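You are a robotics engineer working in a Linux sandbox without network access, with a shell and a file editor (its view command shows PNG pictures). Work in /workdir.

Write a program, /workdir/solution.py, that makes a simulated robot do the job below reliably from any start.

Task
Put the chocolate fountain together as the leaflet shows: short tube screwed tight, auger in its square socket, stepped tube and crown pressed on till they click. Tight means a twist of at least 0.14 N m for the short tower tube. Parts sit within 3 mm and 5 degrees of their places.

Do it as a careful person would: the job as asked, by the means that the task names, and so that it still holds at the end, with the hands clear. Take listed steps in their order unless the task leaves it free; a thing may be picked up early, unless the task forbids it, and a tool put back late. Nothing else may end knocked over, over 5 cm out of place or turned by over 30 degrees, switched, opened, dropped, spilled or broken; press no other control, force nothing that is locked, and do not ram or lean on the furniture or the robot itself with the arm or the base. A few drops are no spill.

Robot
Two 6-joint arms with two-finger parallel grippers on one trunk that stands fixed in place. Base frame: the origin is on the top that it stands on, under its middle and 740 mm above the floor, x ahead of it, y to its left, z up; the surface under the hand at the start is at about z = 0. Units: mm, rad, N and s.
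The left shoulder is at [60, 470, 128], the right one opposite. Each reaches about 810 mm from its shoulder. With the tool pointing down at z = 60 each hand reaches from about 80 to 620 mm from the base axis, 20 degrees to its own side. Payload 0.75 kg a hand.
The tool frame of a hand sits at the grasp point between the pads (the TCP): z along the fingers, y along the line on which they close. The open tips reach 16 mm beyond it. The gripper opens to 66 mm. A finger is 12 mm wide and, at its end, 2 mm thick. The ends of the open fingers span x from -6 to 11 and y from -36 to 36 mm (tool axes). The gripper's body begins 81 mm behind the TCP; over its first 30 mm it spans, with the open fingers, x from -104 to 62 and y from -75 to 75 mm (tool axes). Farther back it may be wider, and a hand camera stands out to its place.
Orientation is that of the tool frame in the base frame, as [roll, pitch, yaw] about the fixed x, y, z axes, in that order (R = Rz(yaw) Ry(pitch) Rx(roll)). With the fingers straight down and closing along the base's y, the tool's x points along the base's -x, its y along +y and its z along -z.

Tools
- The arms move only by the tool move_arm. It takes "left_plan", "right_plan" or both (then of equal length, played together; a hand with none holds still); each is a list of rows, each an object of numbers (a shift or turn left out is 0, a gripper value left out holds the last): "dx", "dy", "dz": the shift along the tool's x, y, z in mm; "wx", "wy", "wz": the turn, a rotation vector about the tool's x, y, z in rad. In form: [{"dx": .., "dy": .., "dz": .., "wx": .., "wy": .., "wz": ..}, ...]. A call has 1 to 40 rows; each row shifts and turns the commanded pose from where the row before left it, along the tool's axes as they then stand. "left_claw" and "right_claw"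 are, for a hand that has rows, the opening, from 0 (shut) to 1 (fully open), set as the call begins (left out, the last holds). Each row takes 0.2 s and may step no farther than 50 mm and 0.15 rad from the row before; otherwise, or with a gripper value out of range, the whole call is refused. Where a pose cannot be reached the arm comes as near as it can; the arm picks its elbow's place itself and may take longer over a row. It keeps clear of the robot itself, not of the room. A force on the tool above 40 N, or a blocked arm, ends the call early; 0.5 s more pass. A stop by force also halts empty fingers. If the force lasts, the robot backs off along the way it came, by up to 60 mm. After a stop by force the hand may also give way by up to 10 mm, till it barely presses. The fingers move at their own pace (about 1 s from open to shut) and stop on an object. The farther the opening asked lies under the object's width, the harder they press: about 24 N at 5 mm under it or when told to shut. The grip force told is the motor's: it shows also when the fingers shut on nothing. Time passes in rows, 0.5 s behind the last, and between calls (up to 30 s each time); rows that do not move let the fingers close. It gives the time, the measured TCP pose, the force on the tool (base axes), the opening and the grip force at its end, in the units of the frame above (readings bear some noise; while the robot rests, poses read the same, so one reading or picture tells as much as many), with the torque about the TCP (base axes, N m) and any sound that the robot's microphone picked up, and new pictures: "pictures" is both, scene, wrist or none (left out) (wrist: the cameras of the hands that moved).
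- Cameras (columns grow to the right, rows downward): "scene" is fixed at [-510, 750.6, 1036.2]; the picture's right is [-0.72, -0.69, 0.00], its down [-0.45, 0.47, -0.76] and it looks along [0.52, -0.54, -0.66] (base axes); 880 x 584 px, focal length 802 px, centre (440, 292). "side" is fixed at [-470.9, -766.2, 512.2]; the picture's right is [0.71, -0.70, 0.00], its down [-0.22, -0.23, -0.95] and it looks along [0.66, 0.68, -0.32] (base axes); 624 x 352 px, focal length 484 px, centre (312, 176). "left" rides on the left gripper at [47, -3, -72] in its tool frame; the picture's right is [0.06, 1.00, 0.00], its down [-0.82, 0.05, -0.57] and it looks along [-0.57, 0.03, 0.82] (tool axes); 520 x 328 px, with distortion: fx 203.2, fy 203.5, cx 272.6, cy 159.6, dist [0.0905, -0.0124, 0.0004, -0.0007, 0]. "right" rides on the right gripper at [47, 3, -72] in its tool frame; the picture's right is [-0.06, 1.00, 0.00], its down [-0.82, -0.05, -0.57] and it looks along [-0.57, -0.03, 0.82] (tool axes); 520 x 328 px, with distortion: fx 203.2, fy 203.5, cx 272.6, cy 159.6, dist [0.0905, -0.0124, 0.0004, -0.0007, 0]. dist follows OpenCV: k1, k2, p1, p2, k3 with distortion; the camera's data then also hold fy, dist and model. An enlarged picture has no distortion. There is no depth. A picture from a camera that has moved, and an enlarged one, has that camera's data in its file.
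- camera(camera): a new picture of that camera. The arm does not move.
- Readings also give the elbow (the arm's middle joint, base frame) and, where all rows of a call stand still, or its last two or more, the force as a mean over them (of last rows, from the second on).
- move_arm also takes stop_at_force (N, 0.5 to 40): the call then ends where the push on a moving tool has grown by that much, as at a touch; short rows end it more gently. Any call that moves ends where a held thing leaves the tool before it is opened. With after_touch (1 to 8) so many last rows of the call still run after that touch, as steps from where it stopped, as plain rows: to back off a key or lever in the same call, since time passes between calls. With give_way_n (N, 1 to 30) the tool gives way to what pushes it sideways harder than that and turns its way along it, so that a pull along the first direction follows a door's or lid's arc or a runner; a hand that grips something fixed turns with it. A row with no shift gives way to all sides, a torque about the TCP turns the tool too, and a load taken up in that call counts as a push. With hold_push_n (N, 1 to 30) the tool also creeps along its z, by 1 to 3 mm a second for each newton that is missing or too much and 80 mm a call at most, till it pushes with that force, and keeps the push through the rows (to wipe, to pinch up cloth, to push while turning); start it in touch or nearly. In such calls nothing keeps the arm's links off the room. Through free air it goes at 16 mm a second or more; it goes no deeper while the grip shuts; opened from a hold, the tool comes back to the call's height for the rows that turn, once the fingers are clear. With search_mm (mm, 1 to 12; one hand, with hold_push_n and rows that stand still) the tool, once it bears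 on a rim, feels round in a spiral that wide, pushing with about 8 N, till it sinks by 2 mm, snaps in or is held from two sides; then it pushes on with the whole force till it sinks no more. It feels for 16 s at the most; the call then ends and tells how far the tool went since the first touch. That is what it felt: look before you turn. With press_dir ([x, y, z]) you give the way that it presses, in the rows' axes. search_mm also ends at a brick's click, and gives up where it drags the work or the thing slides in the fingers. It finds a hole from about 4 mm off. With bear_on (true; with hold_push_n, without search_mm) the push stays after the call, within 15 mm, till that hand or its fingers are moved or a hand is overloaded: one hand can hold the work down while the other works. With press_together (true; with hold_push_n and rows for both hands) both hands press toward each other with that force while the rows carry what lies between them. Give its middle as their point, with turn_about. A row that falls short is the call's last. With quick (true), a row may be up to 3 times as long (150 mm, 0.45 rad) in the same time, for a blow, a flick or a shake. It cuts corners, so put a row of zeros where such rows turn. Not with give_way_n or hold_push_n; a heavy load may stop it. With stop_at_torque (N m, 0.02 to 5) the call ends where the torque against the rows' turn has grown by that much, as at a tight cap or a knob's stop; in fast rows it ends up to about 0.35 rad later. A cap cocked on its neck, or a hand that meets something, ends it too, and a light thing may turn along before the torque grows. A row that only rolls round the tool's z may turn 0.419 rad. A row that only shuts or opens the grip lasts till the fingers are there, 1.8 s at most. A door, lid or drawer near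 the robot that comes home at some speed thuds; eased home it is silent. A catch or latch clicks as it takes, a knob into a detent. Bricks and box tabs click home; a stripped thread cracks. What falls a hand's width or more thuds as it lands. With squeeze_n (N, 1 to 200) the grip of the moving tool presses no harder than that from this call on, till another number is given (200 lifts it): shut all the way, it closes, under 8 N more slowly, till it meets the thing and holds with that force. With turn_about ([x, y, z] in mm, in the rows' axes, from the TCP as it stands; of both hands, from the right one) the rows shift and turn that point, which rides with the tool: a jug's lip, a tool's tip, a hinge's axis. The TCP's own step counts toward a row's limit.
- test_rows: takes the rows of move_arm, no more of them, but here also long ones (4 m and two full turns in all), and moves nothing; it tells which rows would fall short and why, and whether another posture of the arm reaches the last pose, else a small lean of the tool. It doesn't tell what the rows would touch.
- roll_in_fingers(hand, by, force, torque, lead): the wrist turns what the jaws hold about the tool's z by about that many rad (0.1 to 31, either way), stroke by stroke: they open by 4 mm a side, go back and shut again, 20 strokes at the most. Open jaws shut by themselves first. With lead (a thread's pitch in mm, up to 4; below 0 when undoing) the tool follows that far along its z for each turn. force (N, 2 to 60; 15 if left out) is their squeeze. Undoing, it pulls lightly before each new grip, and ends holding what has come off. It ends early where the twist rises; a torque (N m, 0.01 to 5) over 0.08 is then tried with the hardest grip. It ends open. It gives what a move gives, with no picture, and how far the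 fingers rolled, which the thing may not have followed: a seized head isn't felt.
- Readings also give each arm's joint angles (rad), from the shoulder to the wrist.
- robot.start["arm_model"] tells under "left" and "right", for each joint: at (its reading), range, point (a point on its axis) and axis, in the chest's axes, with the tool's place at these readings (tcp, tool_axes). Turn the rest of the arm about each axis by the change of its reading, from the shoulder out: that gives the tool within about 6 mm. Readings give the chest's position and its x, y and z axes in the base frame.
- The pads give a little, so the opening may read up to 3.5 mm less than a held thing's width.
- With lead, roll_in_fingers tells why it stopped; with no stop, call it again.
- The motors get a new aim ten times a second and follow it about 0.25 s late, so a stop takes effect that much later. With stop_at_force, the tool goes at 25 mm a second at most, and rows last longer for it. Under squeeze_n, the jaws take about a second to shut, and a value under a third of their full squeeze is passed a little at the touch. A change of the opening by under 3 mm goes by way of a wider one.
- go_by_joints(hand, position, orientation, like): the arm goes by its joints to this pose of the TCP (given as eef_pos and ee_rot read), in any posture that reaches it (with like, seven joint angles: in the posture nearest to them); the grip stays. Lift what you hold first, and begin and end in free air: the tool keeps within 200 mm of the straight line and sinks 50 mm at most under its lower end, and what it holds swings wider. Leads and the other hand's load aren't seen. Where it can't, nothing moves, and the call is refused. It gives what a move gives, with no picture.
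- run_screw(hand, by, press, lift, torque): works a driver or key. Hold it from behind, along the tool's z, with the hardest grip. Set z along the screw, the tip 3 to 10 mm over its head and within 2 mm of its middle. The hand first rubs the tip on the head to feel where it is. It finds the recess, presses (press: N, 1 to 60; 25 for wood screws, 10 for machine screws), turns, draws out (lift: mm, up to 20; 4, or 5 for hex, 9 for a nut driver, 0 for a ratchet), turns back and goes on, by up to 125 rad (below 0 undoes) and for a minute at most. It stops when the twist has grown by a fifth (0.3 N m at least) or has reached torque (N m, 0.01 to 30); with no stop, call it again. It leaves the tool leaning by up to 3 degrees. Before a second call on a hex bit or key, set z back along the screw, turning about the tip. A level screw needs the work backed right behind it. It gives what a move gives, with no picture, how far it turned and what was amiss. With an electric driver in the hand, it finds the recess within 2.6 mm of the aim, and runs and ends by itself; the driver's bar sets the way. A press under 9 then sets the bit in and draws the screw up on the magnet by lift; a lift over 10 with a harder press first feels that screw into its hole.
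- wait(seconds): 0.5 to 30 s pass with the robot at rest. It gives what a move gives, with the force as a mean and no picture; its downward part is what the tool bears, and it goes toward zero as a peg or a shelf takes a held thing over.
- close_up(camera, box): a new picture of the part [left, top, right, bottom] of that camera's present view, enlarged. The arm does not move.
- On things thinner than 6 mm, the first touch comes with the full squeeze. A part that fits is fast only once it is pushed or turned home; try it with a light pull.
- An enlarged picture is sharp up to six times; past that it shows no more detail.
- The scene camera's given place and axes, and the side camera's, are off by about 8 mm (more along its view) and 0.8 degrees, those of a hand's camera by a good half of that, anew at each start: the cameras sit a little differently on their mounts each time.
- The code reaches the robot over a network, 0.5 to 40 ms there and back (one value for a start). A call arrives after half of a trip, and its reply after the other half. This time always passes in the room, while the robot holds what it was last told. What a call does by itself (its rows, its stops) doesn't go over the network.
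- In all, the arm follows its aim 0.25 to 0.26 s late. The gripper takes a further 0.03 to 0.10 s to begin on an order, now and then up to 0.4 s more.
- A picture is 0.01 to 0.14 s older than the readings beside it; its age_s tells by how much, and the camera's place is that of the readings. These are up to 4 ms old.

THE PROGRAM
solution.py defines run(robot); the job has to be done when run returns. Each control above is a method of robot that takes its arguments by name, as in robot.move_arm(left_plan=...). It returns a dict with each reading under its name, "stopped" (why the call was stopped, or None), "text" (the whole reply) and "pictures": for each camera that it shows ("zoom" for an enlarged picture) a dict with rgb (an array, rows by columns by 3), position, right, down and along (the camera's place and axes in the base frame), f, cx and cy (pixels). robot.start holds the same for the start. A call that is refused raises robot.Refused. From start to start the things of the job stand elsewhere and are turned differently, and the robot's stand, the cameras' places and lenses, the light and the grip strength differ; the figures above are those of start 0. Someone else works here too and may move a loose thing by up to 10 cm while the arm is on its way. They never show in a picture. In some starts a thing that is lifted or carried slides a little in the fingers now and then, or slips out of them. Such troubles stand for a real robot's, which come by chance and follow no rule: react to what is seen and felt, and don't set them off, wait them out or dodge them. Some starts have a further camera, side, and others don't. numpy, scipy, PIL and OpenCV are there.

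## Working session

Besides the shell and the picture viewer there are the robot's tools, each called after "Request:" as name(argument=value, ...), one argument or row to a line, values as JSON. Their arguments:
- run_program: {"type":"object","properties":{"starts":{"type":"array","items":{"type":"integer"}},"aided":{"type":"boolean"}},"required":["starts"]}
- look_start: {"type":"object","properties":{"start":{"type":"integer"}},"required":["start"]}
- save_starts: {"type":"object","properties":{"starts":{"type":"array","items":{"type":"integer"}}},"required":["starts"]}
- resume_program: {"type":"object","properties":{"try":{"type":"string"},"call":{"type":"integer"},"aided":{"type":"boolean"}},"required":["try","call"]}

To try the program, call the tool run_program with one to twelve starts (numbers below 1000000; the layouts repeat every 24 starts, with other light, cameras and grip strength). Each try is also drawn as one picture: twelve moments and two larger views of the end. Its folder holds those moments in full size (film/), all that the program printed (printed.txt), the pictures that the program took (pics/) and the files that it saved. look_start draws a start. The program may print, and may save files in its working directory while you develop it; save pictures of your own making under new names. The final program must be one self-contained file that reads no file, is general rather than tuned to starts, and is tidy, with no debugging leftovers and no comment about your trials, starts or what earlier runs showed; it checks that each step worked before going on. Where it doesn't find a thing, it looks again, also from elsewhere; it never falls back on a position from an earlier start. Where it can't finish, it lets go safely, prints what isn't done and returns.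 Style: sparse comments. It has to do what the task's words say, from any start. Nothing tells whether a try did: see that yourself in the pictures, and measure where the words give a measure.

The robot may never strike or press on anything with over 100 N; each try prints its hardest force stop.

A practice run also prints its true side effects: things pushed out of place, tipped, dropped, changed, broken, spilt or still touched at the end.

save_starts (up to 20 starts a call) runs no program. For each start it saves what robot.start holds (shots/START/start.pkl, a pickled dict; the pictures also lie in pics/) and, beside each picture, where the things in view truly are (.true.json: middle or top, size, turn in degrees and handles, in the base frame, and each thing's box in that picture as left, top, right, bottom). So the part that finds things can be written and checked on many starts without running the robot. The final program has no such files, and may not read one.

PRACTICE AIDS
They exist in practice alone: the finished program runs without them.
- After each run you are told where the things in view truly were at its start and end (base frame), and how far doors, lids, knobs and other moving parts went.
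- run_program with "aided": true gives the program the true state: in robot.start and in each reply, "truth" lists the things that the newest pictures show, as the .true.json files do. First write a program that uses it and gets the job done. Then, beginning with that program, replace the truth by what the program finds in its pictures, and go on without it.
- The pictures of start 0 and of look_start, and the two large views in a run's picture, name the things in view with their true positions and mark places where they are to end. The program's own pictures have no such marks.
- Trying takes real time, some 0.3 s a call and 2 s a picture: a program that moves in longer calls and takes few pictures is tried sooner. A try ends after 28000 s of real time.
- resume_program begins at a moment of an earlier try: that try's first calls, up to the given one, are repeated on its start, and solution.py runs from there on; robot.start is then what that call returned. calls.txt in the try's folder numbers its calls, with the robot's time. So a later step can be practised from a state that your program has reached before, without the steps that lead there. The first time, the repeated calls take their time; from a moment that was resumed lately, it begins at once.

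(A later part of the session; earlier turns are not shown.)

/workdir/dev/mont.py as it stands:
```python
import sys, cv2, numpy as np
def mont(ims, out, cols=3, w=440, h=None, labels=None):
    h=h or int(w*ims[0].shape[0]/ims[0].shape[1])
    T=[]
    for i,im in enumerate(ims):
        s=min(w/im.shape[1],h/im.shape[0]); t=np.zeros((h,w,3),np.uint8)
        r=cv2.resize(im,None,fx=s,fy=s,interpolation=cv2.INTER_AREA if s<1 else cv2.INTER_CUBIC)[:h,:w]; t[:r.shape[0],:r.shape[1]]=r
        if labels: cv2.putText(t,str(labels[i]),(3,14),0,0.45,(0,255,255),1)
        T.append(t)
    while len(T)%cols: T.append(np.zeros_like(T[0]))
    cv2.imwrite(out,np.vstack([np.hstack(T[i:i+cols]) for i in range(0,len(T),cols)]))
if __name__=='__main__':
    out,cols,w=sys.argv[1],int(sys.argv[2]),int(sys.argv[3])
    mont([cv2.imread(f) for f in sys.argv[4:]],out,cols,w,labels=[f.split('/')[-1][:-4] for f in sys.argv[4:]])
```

View /workdir/runs/037_start73/film.png

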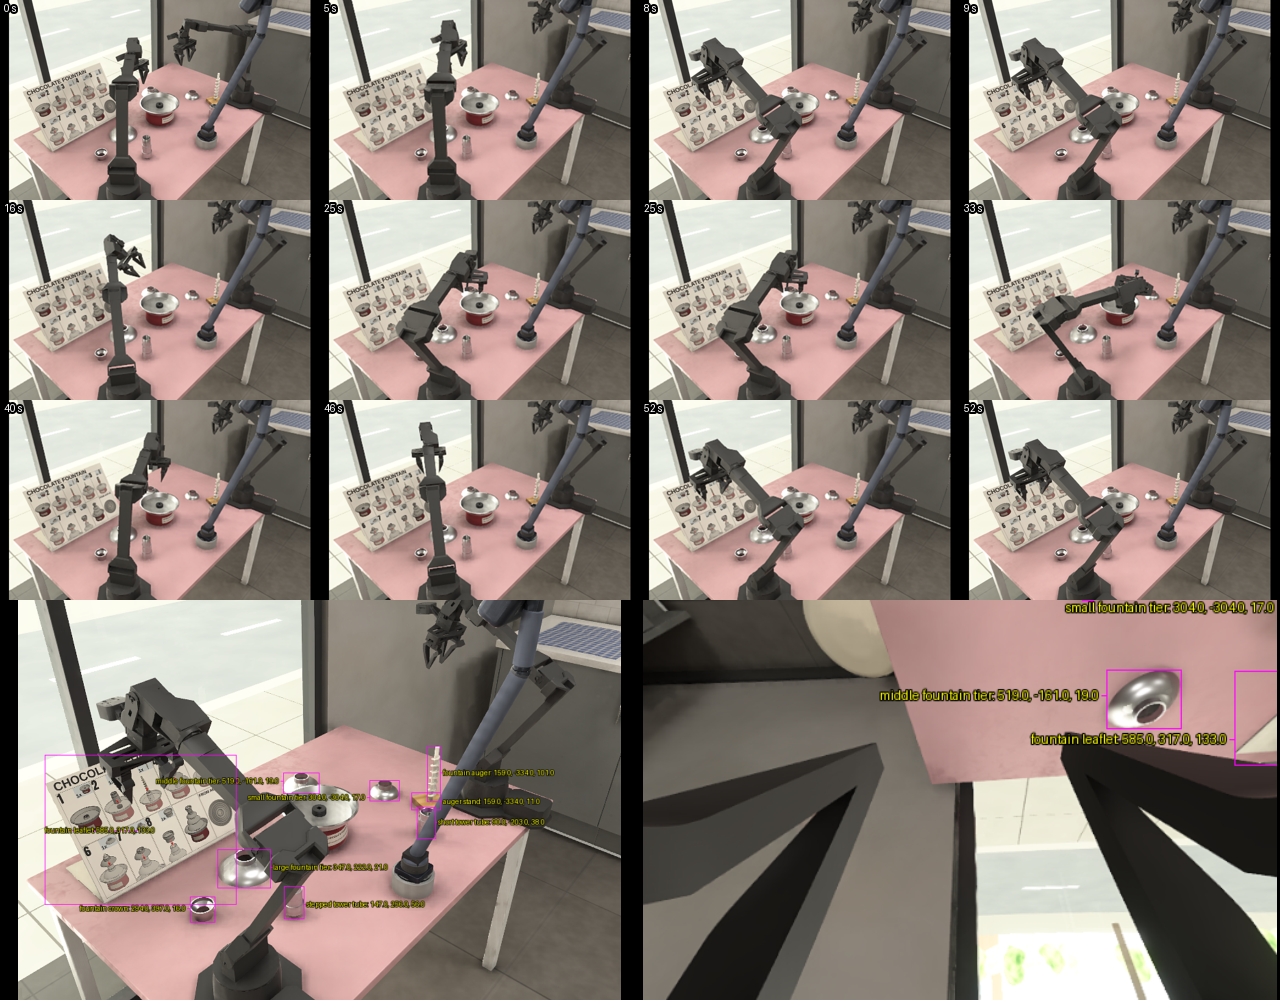

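```bash
cd /workdir; sed -n 690,1010p solution.py
```

```text
# ---------------------------------------------------------------- moving an arm

def along(a, b):
    """A frame at a whose z points to b."""
    return a, turn(swing(UP, unit(b - a)))


def hand_solids(p, R, width):
    return [(FINGERS[0], p + R[:, 1] * width / 2, R), (FINGERS[1], p - R[:, 1] * width / 2, R), (GRIPPER, p, R)]


def gap_between(these, those):
    pairs = chain(product(these, those), product(those, these))
    return min(b.distance((a.skin @ A.T + p - q) @ B).min() for (a, p, A), (b, q, B) in pairs)


class Arm:
    SLACK = np.array([3.8, 9, 6, 2.5, 1.5, 3]) / 1000
    SAG = np.array([0, -4, -3, 0, -4.5, 0]) / 1000

    def __init__(self, cell, hand):
        self.cell, self.hand, self.model, self.chain = cell, hand, cell.model, cell.model.chains[hand]
        self.lag, self.stop, self.anchor = np.zeros(6), Stop(hand, None), None

    @property
    def held(self):
        return next((body for body in self.cell.parts.values() if body.hand == self.hand), None)

    def read(self, reply):
        self.q = self.chain.angles(reply, self.hand)
        self.width, self.twist = reply[self.hand + '_grip_width'], reply[self.hand + '_wrist_torque'][2]
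        near = self.anchor is not None and abs(self.q - self.anchor).max() < 0.35
        self.stop = Stop(self.hand, self.q, self.stop.index if near else None)

    def fix(self):
        """The present stop, with unknowns for what the arm's model misses round this posture."""
        if self.stop.index is None:
            self.stop.index, self.anchor = self.model.unknowns([.0006] * 3 + [.001] * 3), self.q
        return self.stop

    def errors(self):
        x = self.model.x[self.model.errors[self.hand]]
        return x[:6] + (0 if self.stop.index is None else self.model.x[self.stop.index]), x[6:]

    def pose(self, q=None):
        """Where the tool truly is at these readings, with the joints' places."""
        dq, dp = self.errors()
        p, R, points, _ = self.chain.forward((self.q if q is None else q) + dq)
        return p + dp, R, points + dp

    def posture(self, p, R, near=None):
        """The readings at which the tool truly has this pose, or None."""
        dq, dp = self.errors()
        q = self.chain.inverse(p - dp, R, self.chain.guess(p, R) if near is None else near + dq)
        if q is None:
            return None
        if near is None:
            q = wrap(q if q[4] > 0 else q * [1, 1, 1, 1, -1, 1] + [0, 0, 0, np.pi, 0, np.pi])
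        return q - dq if self.chain.room(q - dq) > 0.04 else None

    def solids(self, q=None, width=None):
        """The arm's bulk as (shape, place, axes), from the fingers inward."""
        p, R, points = self.pose(q)
        return [*hand_solids(p, R, self.width if width is None else width),
                (FOREARM, *along(points[2], points[4])), (UPPER_ARM, *along(points[1], points[2]))]

    def sweep(self, a, b, mm=40., rad=0.13):
        """Postures that lead from a to b by the joints, a row apart."""
        J = [self.chain.forward(a + (b - a) * u)[3] @ (b - a) for u in (0, .5, 1)]
        n = int(np.ceil(max(max(norm(v[:3]) / mm, norm(v[3:]) / rad) for v in J) + 1e-6))
        return [a + (b - a) * (i + 1) / n for i in range(n)]

    def straight(self, p, R, mm=15., q=None):
        """Postures that lead the tool straight to this pose."""
        path = [self.q if q is None else q]
        p0, R0, _ = self.pose(path[0])
        w = rotvec(R @ R0.T)
        n = int(np.ceil(max(norm(p - p0) / mm, norm(w) / 0.08, 1e-6)))
        for i in range(1, n + 1):
            path.append(self.posture(p0 + (p - p0) * i / n, turn(w * i / n) @ R0, path[-1]))
            if path[-1] is None or abs(path[-1] - path[-2]).max() > 0.5:
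                return None
        return path[1:]

    def rows(self, path, mm=49., rad=0.148):
        """Rows along the path. Each joint is led by its friction's slack, on the side to which it moves."""
        rows, last = [], self.q
        p0, R0 = self.chain.forward(last + self.lag + self.SAG)[:2]
        for q in path:
            lag = self.SLACK * np.sign(q - last) * (abs(q - last) * len(path) > 8e-4)
            p, R = self.chain.forward(q + lag + self.SAG)[:2]
            d, w = R0.T @ (p - p0), rotvec(R0.T @ R)
            n = int(np.ceil(max(norm(d) / mm, norm(w) / rad, 1e-6)))
            for i in range(n):
                step = np.r_[turn(-w * i / n) @ d, w] / n
                rows.append(dict(zip(('dx', 'dy', 'dz', 'wx', 'wy', 'wz'), step.tolist())))
            last, p0, R0 = q, p, R
        return rows, lag

    def reaches(self, path):
        """Whether the robot's own check of its reach and its body lets the arm along the path."""
        reply = self.cell.call('test_rows', **{self.hand + '_plan': self.rows(path, 500, 2)[0]})
        return 'fall short' not in reply['text']

    def drive(self, path, touch=False, **options):
        """Runs the path and returns the last reply. Unless it may touch, a shortfall counts as the servo's bias."""
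        for i in range(0, len(path), 30):
            piece = path[i:i + 30]
            (rows, lag), far = self.rows(piece), abs(piece[-1] - self.q).max() > 0.15
            reply = self.call(rows + [{'dx': 0.}], **options)
            short = piece[-1] - self.q
            self.lag = lag + short * (1 if touch else 0.2 if far else 0.5)
            if reply['stopped']:
                self.lag = np.zeros(6)
                break
        return reply

    def call(self, rows, claw=None, **options):
        if claw is not None:
            options[self.hand + '_claw'] = float(np.clip(claw / 66, 0, 1))
        reply = self.cell.call('move_arm', **{self.hand + '_plan': rows}, **options)
        if self.held and 'left the tool' in str(reply['stopped']):
            self.lag = np.zeros(6)
            raise Lost(f'a part has left the {self.hand} hand')
        return reply

    def jaws(self, width):
        self.call([{'dx': 0.}] * 5, claw=width)

    def slide(self, p, R, mm=15., **options):
        path = self.straight(p, R, mm)
        if path is None:
            raise Trouble(f'the {self.hand} arm does not reach {p.round()}')
        return self.drive(path, **options)

    def shift(self, by, mm=15., **options):
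        p, R, _ = self.pose()
        return self.slide(p + by, R, mm, **options)

    def settle(self, p, R, within=0.3, tries=4):
        for _ in range(tries):
            at, axes, _ = self.pose()
            if norm(at - p) < within and norm(rotvec(axes @ R.T)) < within * DEG:
                break
            self.slide(p, R)


# ---------------------------------------------------------------- the work cell: seeing, and moving clear of things

class Cell:
    def __init__(self, robot):
        self.robot, self.model, self.parts, self.snaps = robot, Model(robot.start), {}, 0
        self.lenses = {name: Picture(d) for name, d in robot.start['pictures'].items()}
        self.fixed = [name for name in self.lenses if name not in HANDS]
        self.arms = {hand: Arm(self, hand) for hand in HANDS}
        for arm in self.arms.values():
            arm.read(robot.start)
        self.fixtures = [(MAST_FOOT, np.zeros(3), EYE), (MAST, *along(np.zeros(3), np.array([-.42, 0, 1])))]
        self.fixtures += [(ARM_FOOT, arm.chain.shoulder * [1, 1, 0], EYE) for arm in self.arms.values()]

    def call(self, name, **options):
        try:
            reply = getattr(self.robot, name)(**options)
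        except self.robot.Refused as refusal:
            raise Trouble(f'{name} was refused: {refusal}') from refusal
        heard = str(reply.get('heard'))
        self.snaps += heard.count('snap') - heard.count('pop')
        for hand, arm in self.arms.items():
            if hand + '_eef_pos' in reply:
                arm.read(reply)
        return reply

    def stops(self):
        return {hand: arm.stop for hand, arm in self.arms.items()}

    def frame(self, body):
        return self.model.frame(body, self.stops())

    def place(self, name, p, R, sigma, hand=None, parent=None, pivot=0., shape=None):
        """Takes the part to be at this pose, give or take sigma. What sits on it goes along."""
        old = self.parts.get(name)
        body = Body(shape or SHAPES[name], p, R, self.model.unknowns(sigma), hand, parent, pivot)
        f = self.model.support(body, self.stops())
        body.p, body.R = f.R.T @ (p - f.p), f.R.T @ R
        for other, b in self.parts.items():
            if old and b.parent is old:
                self.parts[other] = Body(b.shape, b.p, b.R, b.index, None, body, b.pivot)
        self.parts[name] = body
        return body

    def renew(self, name, sigma, pivot=0.):
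        """Lets the part's pose be unknown again by that much."""
        old, f = self.parts[name], self.frame(self.parts[name])
        return self.place(name, f.p, f.R, sigma, old.hand, old.parent, pivot, old.shape)

    def solids(self, without=()):
        frames = [(b.shape, self.frame(b)) for b in self.parts.values() if b not in without]
        return self.fixtures + [(shape, f.p, f.R) for shape, f in frames]

    def screens(self, camera, *bodies):
        """All that may hide the bodies, in the camera's axes."""
        c = self.frame(self.model.cameras[camera])
        solids = self.solids(bodies)
        for hand, arm in self.arms.items():
            solids = solids + arm.solids()[:2 if hand == camera else None]
        return [(shape, c.R.T @ (p - c.p), c.R.T @ R) for shape, p, R in solids]

    def sees(self, camera, body, shape=None):
        """The pixels and Jacobian of the body's edges that the camera should show."""
        f = self.model.relative(camera, body, self.stops())
        return trace(self.lenses[camera], shape or body.shape, f.p, f.R, self.screens(camera, body), 1)[::2]

    def zoom(self, camera, middle, half):
        size = np.array([self.lenses[camera].w, self.lenses[camera].h])
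        middle, half = np.clip(middle, size / 12, size - size / 12), np.maximum(half, size / 12)
        corners = np.r_[np.maximum(middle - half, 0), np.minimum(middle + half, size)].round().astype(int)
        return Picture(self.call('close_up', camera=camera, box=corners.tolist())['pictures']['zoom'])

    def look(self, camera, body, shape=None, yaws=(0,), lifts=(0,)):
        """Measures the body in a close-up, trying these turns about its axis and shifts along it.
        False where it does not show."""
        for hand in {camera, body.hand} & set(HANDS):
            self.arms[hand].fix()
        screens, shape = self.screens(camera, body), shape or body.shape
        f = self.model.relative(camera, body, self.stops())
        cov = self.model.covariance(f) + spread(0.3, 0.2 * DEG)
        uv, J = self.sees(camera, body, shape)
        if len(uv) < 25:
            return False
        margin = 2.5 * np.sqrt(((J @ cov) * J).sum(1).max()) + 3
        pic = self.zoom(camera, (uv.min(0) + uv.max(0)) / 2, np.ptp(uv, axis=0) / 2 + margin)
        fits = [(fit_shape(pic, shape, f.at(lift), f.R @ turn(UP * yaw), cov, screens), yaw, lift)
                for yaw, lift in product(yaws, lifts)]
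        fit, yaw, lift = max(fits, key=lambda row: row[0].quality - 0.03 * bool(row[2]) if row[0] else -1)
        if fit is None or fit.quality < 0.33:
            return False
        body.p, body.R = body.p + lift * body.R[:, 2], body.R @ turn(UP * yaw)
        self.model.add(camera, body, self.stops(), fit, shape.round)
        return True

    def clearance(self, arm, q, solids, width=None, load=None, table=-4.):
        """The least gap between the solids or the table and the arm, with a load (shape, place, axes) in its tool."""
        own = arm.solids(q, width)
        if load:
            _, p, R = own[2]
            own.append((load[0], p + R @ load[1], R @ load[2]))
        skin = np.vstack([shape.skin @ R.T + p for shape, p, R in own if shape not in (FOREARM, UPPER_ARM)])
        links = np.vstack([p + np.outer(np.linspace(low, shape.height, 8), R[:, 2])
                           for (shape, p, R), low in zip(own[3:5], (0, 150))])
        P, thick = np.vstack([skin, links]), np.r_[np.zeros(len(skin)), np.full(len(links), FOREARM.radius)]
        least = (P[:, 2] - thick).min() - table
        for shape, p, R in solids:
            local = (P - p) @ R
            near = (np.hypot(local[:, 0], local[:, 1]) - thick < shape.radius + 60) & (local[:, 2] < shape.height + 90)
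            if near.any():
                least = min(least, (shape.distance(local[near]) - thick[near]).min())
        return least

    def other(self, arm):
        return self.arms[HANDS[arm.hand == 'left']]

    def route(self, arm, goal, margins=(20,)):
        """A path by the joints to the posture that keeps clear of everything, or None."""
        solids = self.solids([arm.held]) + self.other(arm).solids()
        load = arm.held and (arm.held.shape, *self.model.local(arm.held))

        def gap(q):
            return self.clearance(arm, q, solids, load=load)

        def raised(q, by):
            return np.clip(q + by * np.array([0, -1, 0, 0, 1, 0]), *(arm.chain.limits.T + [[0.07], [-0.07]]))

        p, R, _ = arm.pose()
        aside = [arm.posture(p + 50 * heading(az), R, arm.q) for az in np.arange(8) * np.pi / 4]
        ways = [[raised(arm.q, a), raised(goal, b)] for a in (0, .15, .35, .6) for b in (0, .15, .35, .6)]
        ways += [[raised(arm.q, a), via, raised(goal, a)] for a in (0, .3) for via in self.vias(arm, goal)]
        ways += [[q, raised(q, a), raised(goal, .15)] for q in aside if q is not None for a in (.35, .6)]
        ways = sorted(([arm.q, *way, goal] for way in ways), key=lambda way: norm(np.diff(way, axis=0)).sum())
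        for margin in margins:
            need = min(margin, gap(arm.q) - 1, gap(goal) - 1)
            for way in ways:
                path = [q for a, b in zip(way, way[1:]) if norm(b - a) > 1e-6 for q in arm.sweep(a, b)] or [goal]
                if all(gap(q) > need for q in path[::-1]):
                    return path
        return None

    def vias(self, arm, goal):
        mid = (arm.q + goal) / 2
        return [np.array([q1, q2, 1.2, mid[3], 1.3, mid[5]]) for q1 in (arm.q[0], mid[0], goal[0]) for q2 in (-.5, -.1)]

    def travel(self, arm, goal, **options):
        path = None if goal is None else self.route(arm, goal, (20, 8))
        if path is None:
            raise Trouble(f'the {arm.hand} arm has no clear way')
        self.follow(arm, path, **options)

    def follow(self, arm, path, **options):
        reply = arm.drive(path, **options)
        if reply['stopped']:
            raise Trouble(f'the {arm.hand} arm was stopped: {reply["stopped"]}')

    def aim(self, arm, eye, target, spin=0.):
        """The posture that puts the hand's camera at eye, with the target in the free part of its picture."""
        p, R = self.model.local(self.model.cameras[arm.hand])
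        sight = R @ unit(np.array([0, -0.2, 1]))
        axes = attitude(arm.chain.bearing(eye), 0, spin)
        axes = turn(swing(axes @ sight, unit(target - eye))) @ axes
        return arm.posture(eye - axes @ p, axes)

    def vantage(self, arm, target, stances, sides=(0, .5, -.5, 1, -1, 1.6, -1.6, 2.3, -2.3), avoid=(), without=()):
        """Takes the hand's camera to the first stance (back, up) and side from which it has the target in view."""
        solids = self.solids() + self.other(arm).solids() + list(avoid)
        for back, up in stances:
            for side in sides:
                az = arm.chain.bearing(target) + side
                eye = target - back * heading(az) + up * UP
                q = self.aim(arm, eye, target, np.clip(wrap(arm.chain.bearing(eye) - az), -2.4, 2.4))
                if q is None or self.clearance(arm, q, solids) < 30:
                    continue
                if any(shape.hides((target - p)[None] @ R, (eye - p) @ R)[0] for shape, p, R in self.solids(without)):
                    continue
```

```bash
cd /workdir/runs/037_start73; for f in pics/034_left.json pics/037_left.json pics/000_left.json; do cat $f; echo; done; python3 /workdir/dev/mont.py /tmp/m73.png 2 800 film/02_8s.png film/09_46s.png film/10_52s.png film/11_52s.png
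```

```text
{"position": [238.0, 102.1, 348.2], "right": [0.892, 0.4492, 0.0505], "down": [0.3094, -0.6881, 0.6564], "along": [0.3295, -0.5699, -0.7528], "f": 203.2, "cx": 272.6, "cy": 159.6, "fy": 203.5, "dist": [0.0905, -0.0124, 0.0004, -0.0007, 0], "model": "radial", "age_s": 0.103}
{"position": [69.9, 201.7, 400.7], "right": [0.996, 0.073, 0.0515], "down": [0.0291, -0.8103, 0.5853], "along": [0.0845, -0.5814, -0.8092], "f": 203.2, "cx": 272.6, "cy": 159.6, "fy": 203.5, "dist": [0.0905, -0.0124, 0.0004, -0.0007, 0], "model": "radial", "age_s": 0.123}
{"position": [291.7, 94.9, 316.6], "right": [-0.057, 0.9981, 0.0197], "down": [0.8249, 0.0361, 0.5641], "along": [0.5623, 0.0484, -0.8255], "f": 203.2, "cx": 272.6, "cy": 159.6, "fy": 203.5, "dist": [0.0905, -0.0124, 0.0004, -0.0007, 0], "model": "radial", "age_s": 0.119}
```

```bash
cd /workdir; sed -n 1010,1110p solution.py; echo ......; sed -n 1440,1720p solution.py
```

```text
                    continue
                path = self.route(arm, q)
                if path:
                    self.follow(arm, path)
                    return True
        return False

    def park(self, arm):
        q = arm.posture(arm.chain.shoulder + [220, 0, 250], attitude(0, 0.3))
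        if abs(q - arm.q).max() > 0.1:
            self.travel(arm, q)

    def clear(self):
        for arm in sorted(self.arms.values(), key=lambda arm: -arm.pose()[0][2]):
            self.park(arm)


# ---------------------------------------------------------------- searching the table

STEP = 2.5
TABLE = np.stack(np.meshgrid(np.arange(-100, 740, STEP), np.arange(-720, 720, STEP), 0.), -1)[:, :, 0]
# The rings (radius, height) by which each part shows from above.
MARKS = {
    'base': [(104, 104), (97.9, 104)],
    'large tier': [(72, 0), (26, 42), (23, 42)],
    'middle tier': [(58, 0), (23.5, 38), (20.5, 38)],
    'small tier': [(45, 0), (21, 33), (18, 33)],
    'crown': [(27, 33), (25, 33), (14.4, 15)],
    'short tube': [(22, 75), (19, 75), (25, 55), (25, 0)],
    'stepped tube': [(17, 112), (15, 112), (22.5, 38), (20, 75)],
}


class View:
    """A wide picture, and how well it shows each part of the table."""

    def __init__(self, cell, camera, screens=('base',)):
        self.camera, self.body, self.stops = camera, cell.model.cameras[camera], cell.stops()
        self.pic = Picture(cell.call('camera', camera=camera)['pictures'][camera])
        c, grid = cell.frame(self.body), TABLE[4::8, 4::8]
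        P = (grid + 40 * UP - c.p).reshape(-1, 3) @ c.R
        seen = self.pic.shows(self.pic.pixel(P)) & (P[:, 2] > 50)
        for shape, t, R in cell.screens(camera, *(b for name, b in cell.parts.items() if name not in screens)):
            seen[seen] = ~shape.hides((P[seen] - t) @ R, -R.T @ t)
        grain = norm(P) ** 2 / max(c.p[2] - 40, 1) / self.pic.f[0]
        worth = np.float32(seen * np.clip(1.6 - grain / 3.5, 0, 1)).reshape(grid.shape[:2])
        self.worth = cv2.resize(cv2.erode(worth, np.ones((3, 3))), TABLE.shape[1::-1])

    def edges(self, c, z):
        """The picture's edges, as the camera at c lays them onto the level z."""
        uv = self.pic.pixel((TABLE[::4, ::4] + [1.5 * STEP, 1.5 * STEP, z] - c.p) @ c.R)
        uv = cv2.resize(np.float32(uv), TABLE.shape[1::-1])
        level = cv2.remap(self.pic.smooth, uv, None, cv2.INTER_LINEAR, borderMode=cv2.BORDER_REPLICATE)
        return np.array(edge_field(level, 0.7))


class Shot:
    """A hand camera's close-up of a place, in which a shape is searched at any turn."""

    def __init__(self, cell, arm, target, radius):
        arm.fix()
        self.camera, self.stops, self.screens = arm.hand, cell.stops(), cell.screens(arm.hand)
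        self.at, self.target, lens = cell.frame(cell.model.cameras[arm.hand]), target, cell.lenses[arm.hand]
        self.ray = (target - self.at.p) @ self.at.R
        self.pic = cell.zoom(arm.hand, lens.pixel(self.ray), lens.f * radius / self.ray[2])
        self.known = KDTree(np.vstack([trace(self.pic, *screen, self.screens, 3)[0] for screen in self.screens]))

    def merit(self, fit):
        """How much of the picture the fit explains that known things do not."""
        if fit is None or fit.quality < 0.3:
            return 0
        return (fit.support - 0.2) @ (self.known.query(fit.uv)[0] > 3 * self.pic.f[0] / self.ray[2])

    def search(self, shape, rise, reach, solids):
        """The best fits of the shape at rest, with its middle within that rise and reach of the target."""
        spare = rise / (self.at.p - self.target)[2]
        depths = norm(self.ray) * np.geomspace(1 - spare, 1 + spare, int(spare / 0.035) + 2)
        poses, best = rough_poses(self.pic, shape, self.ray, depths, reach), []
        fits = [refit(self.pic, shape, t, R, self.screens, 2, 12) for t, R in poses]
        for fit in sorted(fits, key=self.merit, reverse=True):
            if self.merit(fit) > 20 and all(norm(fit.t - other.t) > 5 for other in best):
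                best += [fit] * rests(shape, *self.pose(fit), solids)
        return best[:5]

    def pose(self, fit):
        return self.at.p + self.at.R @ fit.t, self.at.R @ fit.R

    def check(self, shape, p, R):
        return refit(self.pic, shape, (p - self.at.p) @ self.at.R, self.at.R.T @ R, self.screens, 4, 4)

    def ends(self, p, R):
        """How well the auger's ends match the picture at this pose in camera axes."""
        uv, n, _ = trace(self.pic, AUGER_ENDS, p, R, self.screens, 1)
        if not len(uv):
            return 0
        off, w = self.pic.crossings(uv, n, 3, 2)
        return ((w * np.exp(-0.5 * (off / 0.8) ** 2)).max(1) - 0.2).sum()


def rests(shape, p, R, solids):
    """Whether the shape at this pose lies on the table or on one of the solids, and cuts into none."""
......
    R = np.stack([EYE[1], np.cross(inward, EYE[1]), inward], 1) @ turn([0, lean * DEG, 0]) @ turn(UP * roll)
    return Grip(turn(UP * az) @ (rim + 8 * inward - R @ PAD), turn(UP * az) @ R, 0, 0, 28)


def spare_grips(step):
    shape, bands = SHAPES[step.name], [(step.height, step.width), *step.spare]
    grips = [clasp(*band, 0, pitch, roll) for band, pitch, roll in product(bands, range(15, 170, 15), (0, np.pi))]
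    if 'tier' in step.name:
        grips += [pinch(shape, 0, lean, roll) for lean, roll in product((0, -30, 30), (0, np.pi))]
    grips = [grip for grip in grips
             if gap_between(hand_solids(grip.p, grip.R, grip.opening), [(shape, np.zeros(3), EYE)]) > 4]
    return [grip._replace(p=turn(UP * az) @ grip.p, R=turn(UP * az) @ grip.R) for grip in grips for az in ROUND]


def hands_gap(a, b):
    """The least gap between two hands on one part, while either of them comes or goes."""
    def hand(grip, back):
        return hand_solids(grip.p - back * grip.R[:, 2], grip.R, grip.opening if back else grip.width)

    backs = (0, 0), (1, 0), (0, 1), (25, 0), (0, 25), (55, 0), (0, 55)
    return min(gap_between(hand(a, u), hand(b, v)) for u, v in backs)


class Tracker:
    """Keeps track of the tower and of the part in hand."""

    def __init__(self, robot):
        self.cell = Cell(robot)
        self.scout, self.model, self.parts = Scout(self.cell), self.cell.model, self.cell.parts
        self.plan, self.missed = None, []

    def frame(self, name):
        return self.cell.frame(self.parts[name])

    def tower(self):
        return [body for name, body in self.parts.items() if name == 'base' or body.parent]

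    def top(self):
        return max(self.cell.frame(body).p[2] + body.shape.height for body in self.tower())

    def seat(self, step):
        return self.frame('base').at(step.seat)

    def radius(self, p):
        """How far the points are from the tower's axis."""
        return norm((p - self.frame('base').p)[..., :2])

    def skin(self, name):
        f = self.frame(name)
        return f.p + SHAPES[name].skin @ f.R.T

    def threaded(self, step):
        return self.radius(self.frame(step.name).at(step.height)) < 20

    def spot(self, arm, name):
        """Whether the hand's camera shows the part where it was, or close by."""
        cell, f, middle = self.cell, self.frame(name), SHAPES[name].height / 2
        if f.R[2, 2] > 0.99 and f.p[2] < 8 and name == 'auger':
            return cell.look(arm.hand, self.parts[name])
        if f.R[2, 2] > 0.998 and f.p[2] < 8:
            return (cell.look(arm.hand, self.parts[name])
                    or cell.look(arm.hand, cell.renew(name, [8, 8, .5, .01, .01, .1])))
        return any(cell.look(arm.hand, cell.renew(name, [k] * 3 + [k / 100] * 3, middle)) for k in (3, 8))

    def track(self, step):
        """Checks that the hand still holds the part, and measures how."""
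        arm, grip, _ = self.plan
        if arm.width < grip.width - 9:
            raise Lost(f'the {step.name} is not in the hand')
        sigma = np.array([2, .7, 2, .015, .06, .015] if grip.width else [3, 3, 3, .05, .06, .05])
        lifts = (0, -FLIGHT, FLIGHT) if step.name == 'auger' else (0,)
        for camera, k in (arm.hand, 1), (arm.hand, 4), (self.cell.other(arm).hand, 3):
            if self.cell.look(camera, self.cell.renew(step.name, k * sigma, grip.height), lifts=lifts):
                return
        raise Hidden(f'the {step.name} does not show in the hand')

    def resight(self, *cameras):
        """Measures the base anew, as it may have been shifted."""
        cameras = [camera for camera in cameras if len(self.cell.sees(camera, self.parts['base'])[0]) > 80]
        if cameras:
            base = self.cell.renew('base', [10, 10, .2, .002, .002, .05])
            if not sum(self.cell.look(camera, base) for camera in cameras):
                raise Moved('base')

    def read_socket(self, arm):
        """Looks down the short tube at how the square socket is turned."""
        self.cell.park(self.cell.other(arm))
        for sides in (1.8, -1.8, 2.3, -2.3), (-2.3, 2.3, -1.8, 1.8), (2.7, -2.7, 1.5, -1.5):
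            for _ in range(2):
                mouth = self.frame('base').at(94)
                if self.cell.vantage(arm, mouth, [(5, 200), (15, 200), (25, 220)], sides, without=self.tower()):
                    self.resight(arm.hand)
                if norm(self.frame('base').at(94) - mouth) < 8:
                    break
            base = self.cell.renew('base', [.5, .5, .2, .002, .002, .2])
            if self.cell.look(arm.hand, base, SOCKET, np.arange(4) * np.pi / 8):
                return self.cell.look(arm.hand, base)
        raise Trouble('the socket does not show')

    def station(self, arm, step, avoid=()):
        """Takes the hand's camera to where it has the tower from the side."""
        target = self.frame('base').at((self.top() + step.seat) / 2)
        self.cell.vantage(arm, target, [(220, 90), (260, 120), (300, 160), (200, 200)], (0, .4, -.4, .8, -.8),
                          avoid, self.tower())

    def sits(self, step, beside=2.5, above=2.2):
        """Whether the part shows on the tower, upright and that near its seat."""
        for k in 1, 3:
            body = self.cell.renew(step.name, k * np.array([1.5, 1.5, 3, .02, .02, .05]), step.height)
            if sum(self.cell.look(hand, body) for hand in HANDS):
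                f = self.cell.frame(body)
                off = f.at(20 if step.name == 'auger' else body.shape.height / 2)
                off = np.r_[(off - self.seat(step))[:2], f.p[2] - self.seat(step)[2]]
                return norm(off[:2]) < beside and -2.5 < off[2] < above and f.R[2, 2] > np.cos(1.6 * beside * DEG)
        return False


# ---------------------------------------------------------------- picking up, handing over and setting down

class Handler(Tracker):
    def shaft(self, arm, p, R, away, solids, opening=66):
        """The cost and the first posture of a straight way in to the pose; None if it is blocked or out of reach."""
        path = []
        for share in 1, 0.5, 0:
            path.append(arm.posture(p + share * away, R, path[-1] if path else None))
            if path[-1] is None or arm.chain.room(path[-1]) < 0.1:
                return None
        gap = min(self.cell.clearance(arm, q, solids, opening) for q in path)
        if gap < 2.5 or abs(path[-1] - path[0]).max() > 1.2:
            return None
        room = min(arm.chain.room(q) for q in path)
        return 30 / min(gap, 25) + 0.2 / room + norm(path[-1] - path[0]), path[0]

    def serving(self, arm, step):
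        """The plans whose grips let the arm take the part down the tower, with their costs and postures there."""
        seat, yaw = self.seat(step), rotvec(self.frame('base').R)[2]
        solids, bearing = self.cell.solids([self.parts[step.name], *self.tower()]), arm.chain.bearing(seat)
        for k, pitch in enumerate(step.pitches):
            puts = [clasp(step.height, step.width, bearing + az, pitch) for az in ROUND[9:16]]
            ways = [self.shaft(arm, seat + put.p, put.R, (self.top() + 15 - seat[2]) * UP, solids) for put in puts]
            extra = 0.3 * k + 2 * (k > 2 or pitch > step.pitches[0] == 0)
            for i, az in enumerate(ROUND):
                grip = clasp(step.height, step.width, bearing - yaw + az, pitch)
                options = [(way[0] + 0.2 * abs(way[1][5]) + extra, Plan(arm, grip, put.R), way[1])
                           for j, put, way in zip(range(9, 16), puts, ways)
                           if way and (SHAPES[step.name].round or (i - j) % 6 == 0)]
                if options:
                    yield options

    def lift(self, step, grip):
        """How far the part is lifted to come free."""
        z = self.skin(step.name)[:, 2]
        if self.threaded(step):
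            return self.top() + 15 - z.min()
        return max(z.max() - self.frame(step.name).at(grip.height)[2] + 35, 135 - z.min() if z.min() > 60 else 40)

    def approach(self, step, grip):
        """The shift from the grip to where the hand comes in."""
        R = self.frame(step.name).R @ grip.R
        return self.lift(step, grip) * UP if abs(R[2, 1]) < 0.15 else -55 * R[:, 2]

    def allowed(self, step, plan):
        """Whether the arm gets to the grip and can lift from there, once the other one is parked."""
        cell, (arm, grip, _) = self.cell, plan
        cell.park(cell.other(arm))
        (p, R), away = self.frame(step.name).carry(grip.p, grip.R), self.approach(step, grip)
        way = [arm.posture(p + shift, R) for shift in (away, -5 * unit(away), self.lift(step, grip) * UP)]
        path = all(q is not None for q in way) and cell.route(arm, way[0], (20, 8))
        return bool(path) and arm.reaches(path[2:-1:3] + way)

    def choose(self, step):
        """The best plan for picking the part up: one that takes it to the tower, or else to the other hand."""
        at, part = self.frame(step.name), self.parts[step.name]
        solids = self.cell.solids([part] + [body for body in self.tower() if body.parent and self.threaded(step)])

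        def pick(arm, grip):
            p, R = at.carry(grip.p, grip.R)
            if R[2, 2] < -0.35 and p[2] + (GRIPPER.skin @ R[2]).min() > 5:
                way = self.shaft(arm, p, R, self.approach(step, grip), solids, grip.opening)
                misses = sum(norm(p - p0) < 25 and norm(rotvec(R @ R0.T)) < 0.6 for p0, R0 in self.missed)
                return way and (way[0] + max(norm(p - arm.chain.shoulder) - 480, 0) / 150 + 5 * misses, way[1])
            return None

        arms, options = [arm for arm in self.cell.arms.values() if norm(at.p - arm.chain.shoulder) < 780], []
        for plans in chain(*(self.serving(arm, step) for arm in arms)):
            way = pick(*plans[0][1][:2])
            costs = [(cost + way[0] + 0.3 * norm(q - way[1]), plan) for cost, plan, q in plans if way]
            options += sorted(costs, key=cheapest)[:1]
        for _, plan in sorted(options, key=cheapest)[:40]:
            if self.allowed(step, plan):
                return plan
        options = []
        for arm, grip in product(arms, spare_grips(step)):
            way = pick(arm, grip)
            if way:
                options.append((way[0] + 2 * (at.R @ grip.R)[2, 2], Plan(arm, grip, None)))
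        takers = {arm: self.takers(self.cell.other(arm), step) for arm in arms}
        options = ((cost + meeting[0], plan) for cost, plan in sorted(options, key=cheapest)[:80]
                   if self.allowed(step, plan) and (meeting := self.meeting(step, plan, takers[plan.arm])))
        options = list(islice(options, 6))
        if not options:
            raise Trouble(f'no grip takes the {step.name} to the tower')
        return min(options, key=cheapest)[1]

    def takers(self, arm, step):
        """The plans by which the arm may take the part over from the other hand."""
        plans = [min(options, key=cheapest)[1] for options in self.serving(arm, step)]
        return plans + [Plan(arm, clasp(*band, az, pitch), None) for band in step.spare if step.name == 'auger'
                        for az, pitch in product(ROUND[::2], (70, 110))]

    def meeting(self, step, giving, takers):
        """The best handover: its cost, the taker's plan and the giver's posture; None if the hands cannot meet."""
        cell, (giver, grip, _), taker = self.cell, giving, self.cell.other(giving.arm)
        solids, load = cell.solids([self.parts[step.name]]), (SHAPES[step.name], -grip.p @ grip.R, grip.R.T)
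        takers = [(plan, gap) for plan in takers if (gap := hands_gap(grip, plan.grip)) > 7]
        options = []
        for R, (plan, gap) in zip(Rotation.from_quat(RNG.normal(size=(8000, 4))).as_matrix(), cycle(takers)):
            down = (R @ grip.R)[2, 2], (R @ plan.grip.R)[2, 2]
            if max(down) > 0 or len(options) > 15:
                continue
            part = Frame(RNG.uniform([180, -250, 150], [420, 250, 380]), R)
            q = giver.posture(*part.carry(grip.p, grip.R))
            if q is None or giver.chain.room(q) < 0.2 or cell.clearance(giver, q, solids, load=load) < 35:
                continue
            p, axes = part.carry(plan.grip.p, plan.grip.R)
            way = self.shaft(taker, p, axes, -55 * axes[:, 2], solids + giver.solids(q)[3:])
            if way and cell.clearance(giver, q, taker.solids(way[1])[3:]) > 30:
                cost = way[0] + 40 / min(gap, 25) + 0.2 / giver.chain.room(q) + part.p[2] / 200 + sum(down)
                options.append((cost + 0.3 * (abs(q[3]) + abs(way[1][3])) + 5 * (plan.put is None), plan, q))
        return min(options, key=cheapest, default=None)

    def grasp(self, step, plan, away):
        """Brings the hand in to the plan's grip and shuts it."""
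        cell, (arm, grip, _) = self.cell, plan

        def aim(back):
            p, R = self.frame(step.name).carry(grip.p, grip.R)
            return p + back * unit(away), R

        cell.travel(arm, arm.posture(*aim(norm(away))), claw=grip.opening)
        if not self.spot(arm, step.name):
            raise Moved(step.name)
        arm.settle(*aim(norm(away) - 12), 2.5, 2)
        arm.slide(*aim(6), touch=True)
        arm.settle(*aim(0), 1.2, 3)
        there = norm(arm.pose()[0] - aim(0)[0]) < 12 and self.spot(arm, step.name)
        if there:
            arm.settle(*aim(0), 2, 2)
            arm.jaws(0)
        if not there or abs(arm.width - grip.width) > 9:
            self.missed.append(aim(0))
            arm.jaws(grip.opening)
            arm.shift(away, touch=True)
            raise Moved(step.name)
        f, self.plan = self.frame(step.name), plan
        cell.place(step.name, f.p, f.R, [1, 1, 1, .02, .02, .02], arm.hand,
                   shape=TUMBLED[step.name] if plan.put is None else None)

    def take(self, step):
        plan, base = self.choose(step), self.frame('base')
        arm, skin = plan.arm, self.skin(step.name)
        self.grasp(step, plan, self.approach(step, plan.grip))
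        lift, at = self.lift(step, plan.grip), self.frame(step.name).at(step.height)
        if self.threaded(step) and plan.put is not None:
            arm.slide(*self.upright(base.at(at[2] + 6), step.height, arm.pose()[1]), 5, touch=True)
        elif skin[:, 2].min() < 60 and self.radius(skin).min() < 108:
            arm.shift(6 * UP + unit((at - base.p) * [1, 1, 0]) * (112 - self.radius(skin).min()), touch=True)
        arm.shift(lift * UP)
        self.track(step)

    def hand_over(self, step):
        cell, (giver, grip, _) = self.cell, self.plan
        taker, (p, R) = cell.other(giver), self.model.local(giver.held)
        cell.park(taker)
        meeting = self.meeting(step, Plan(giver, grip._replace(p=-p @ R, R=R.T), None), self.takers(taker, step))
        if not meeting:
            raise Hidden(f'the {step.name} cannot be handed over')
        _, plan, q = meeting
        cell.travel(giver, q)
        self.track(step)
        self.grasp(step, plan, -55 * (self.frame(step.name).R @ plan.grip.R)[:, 2])
```

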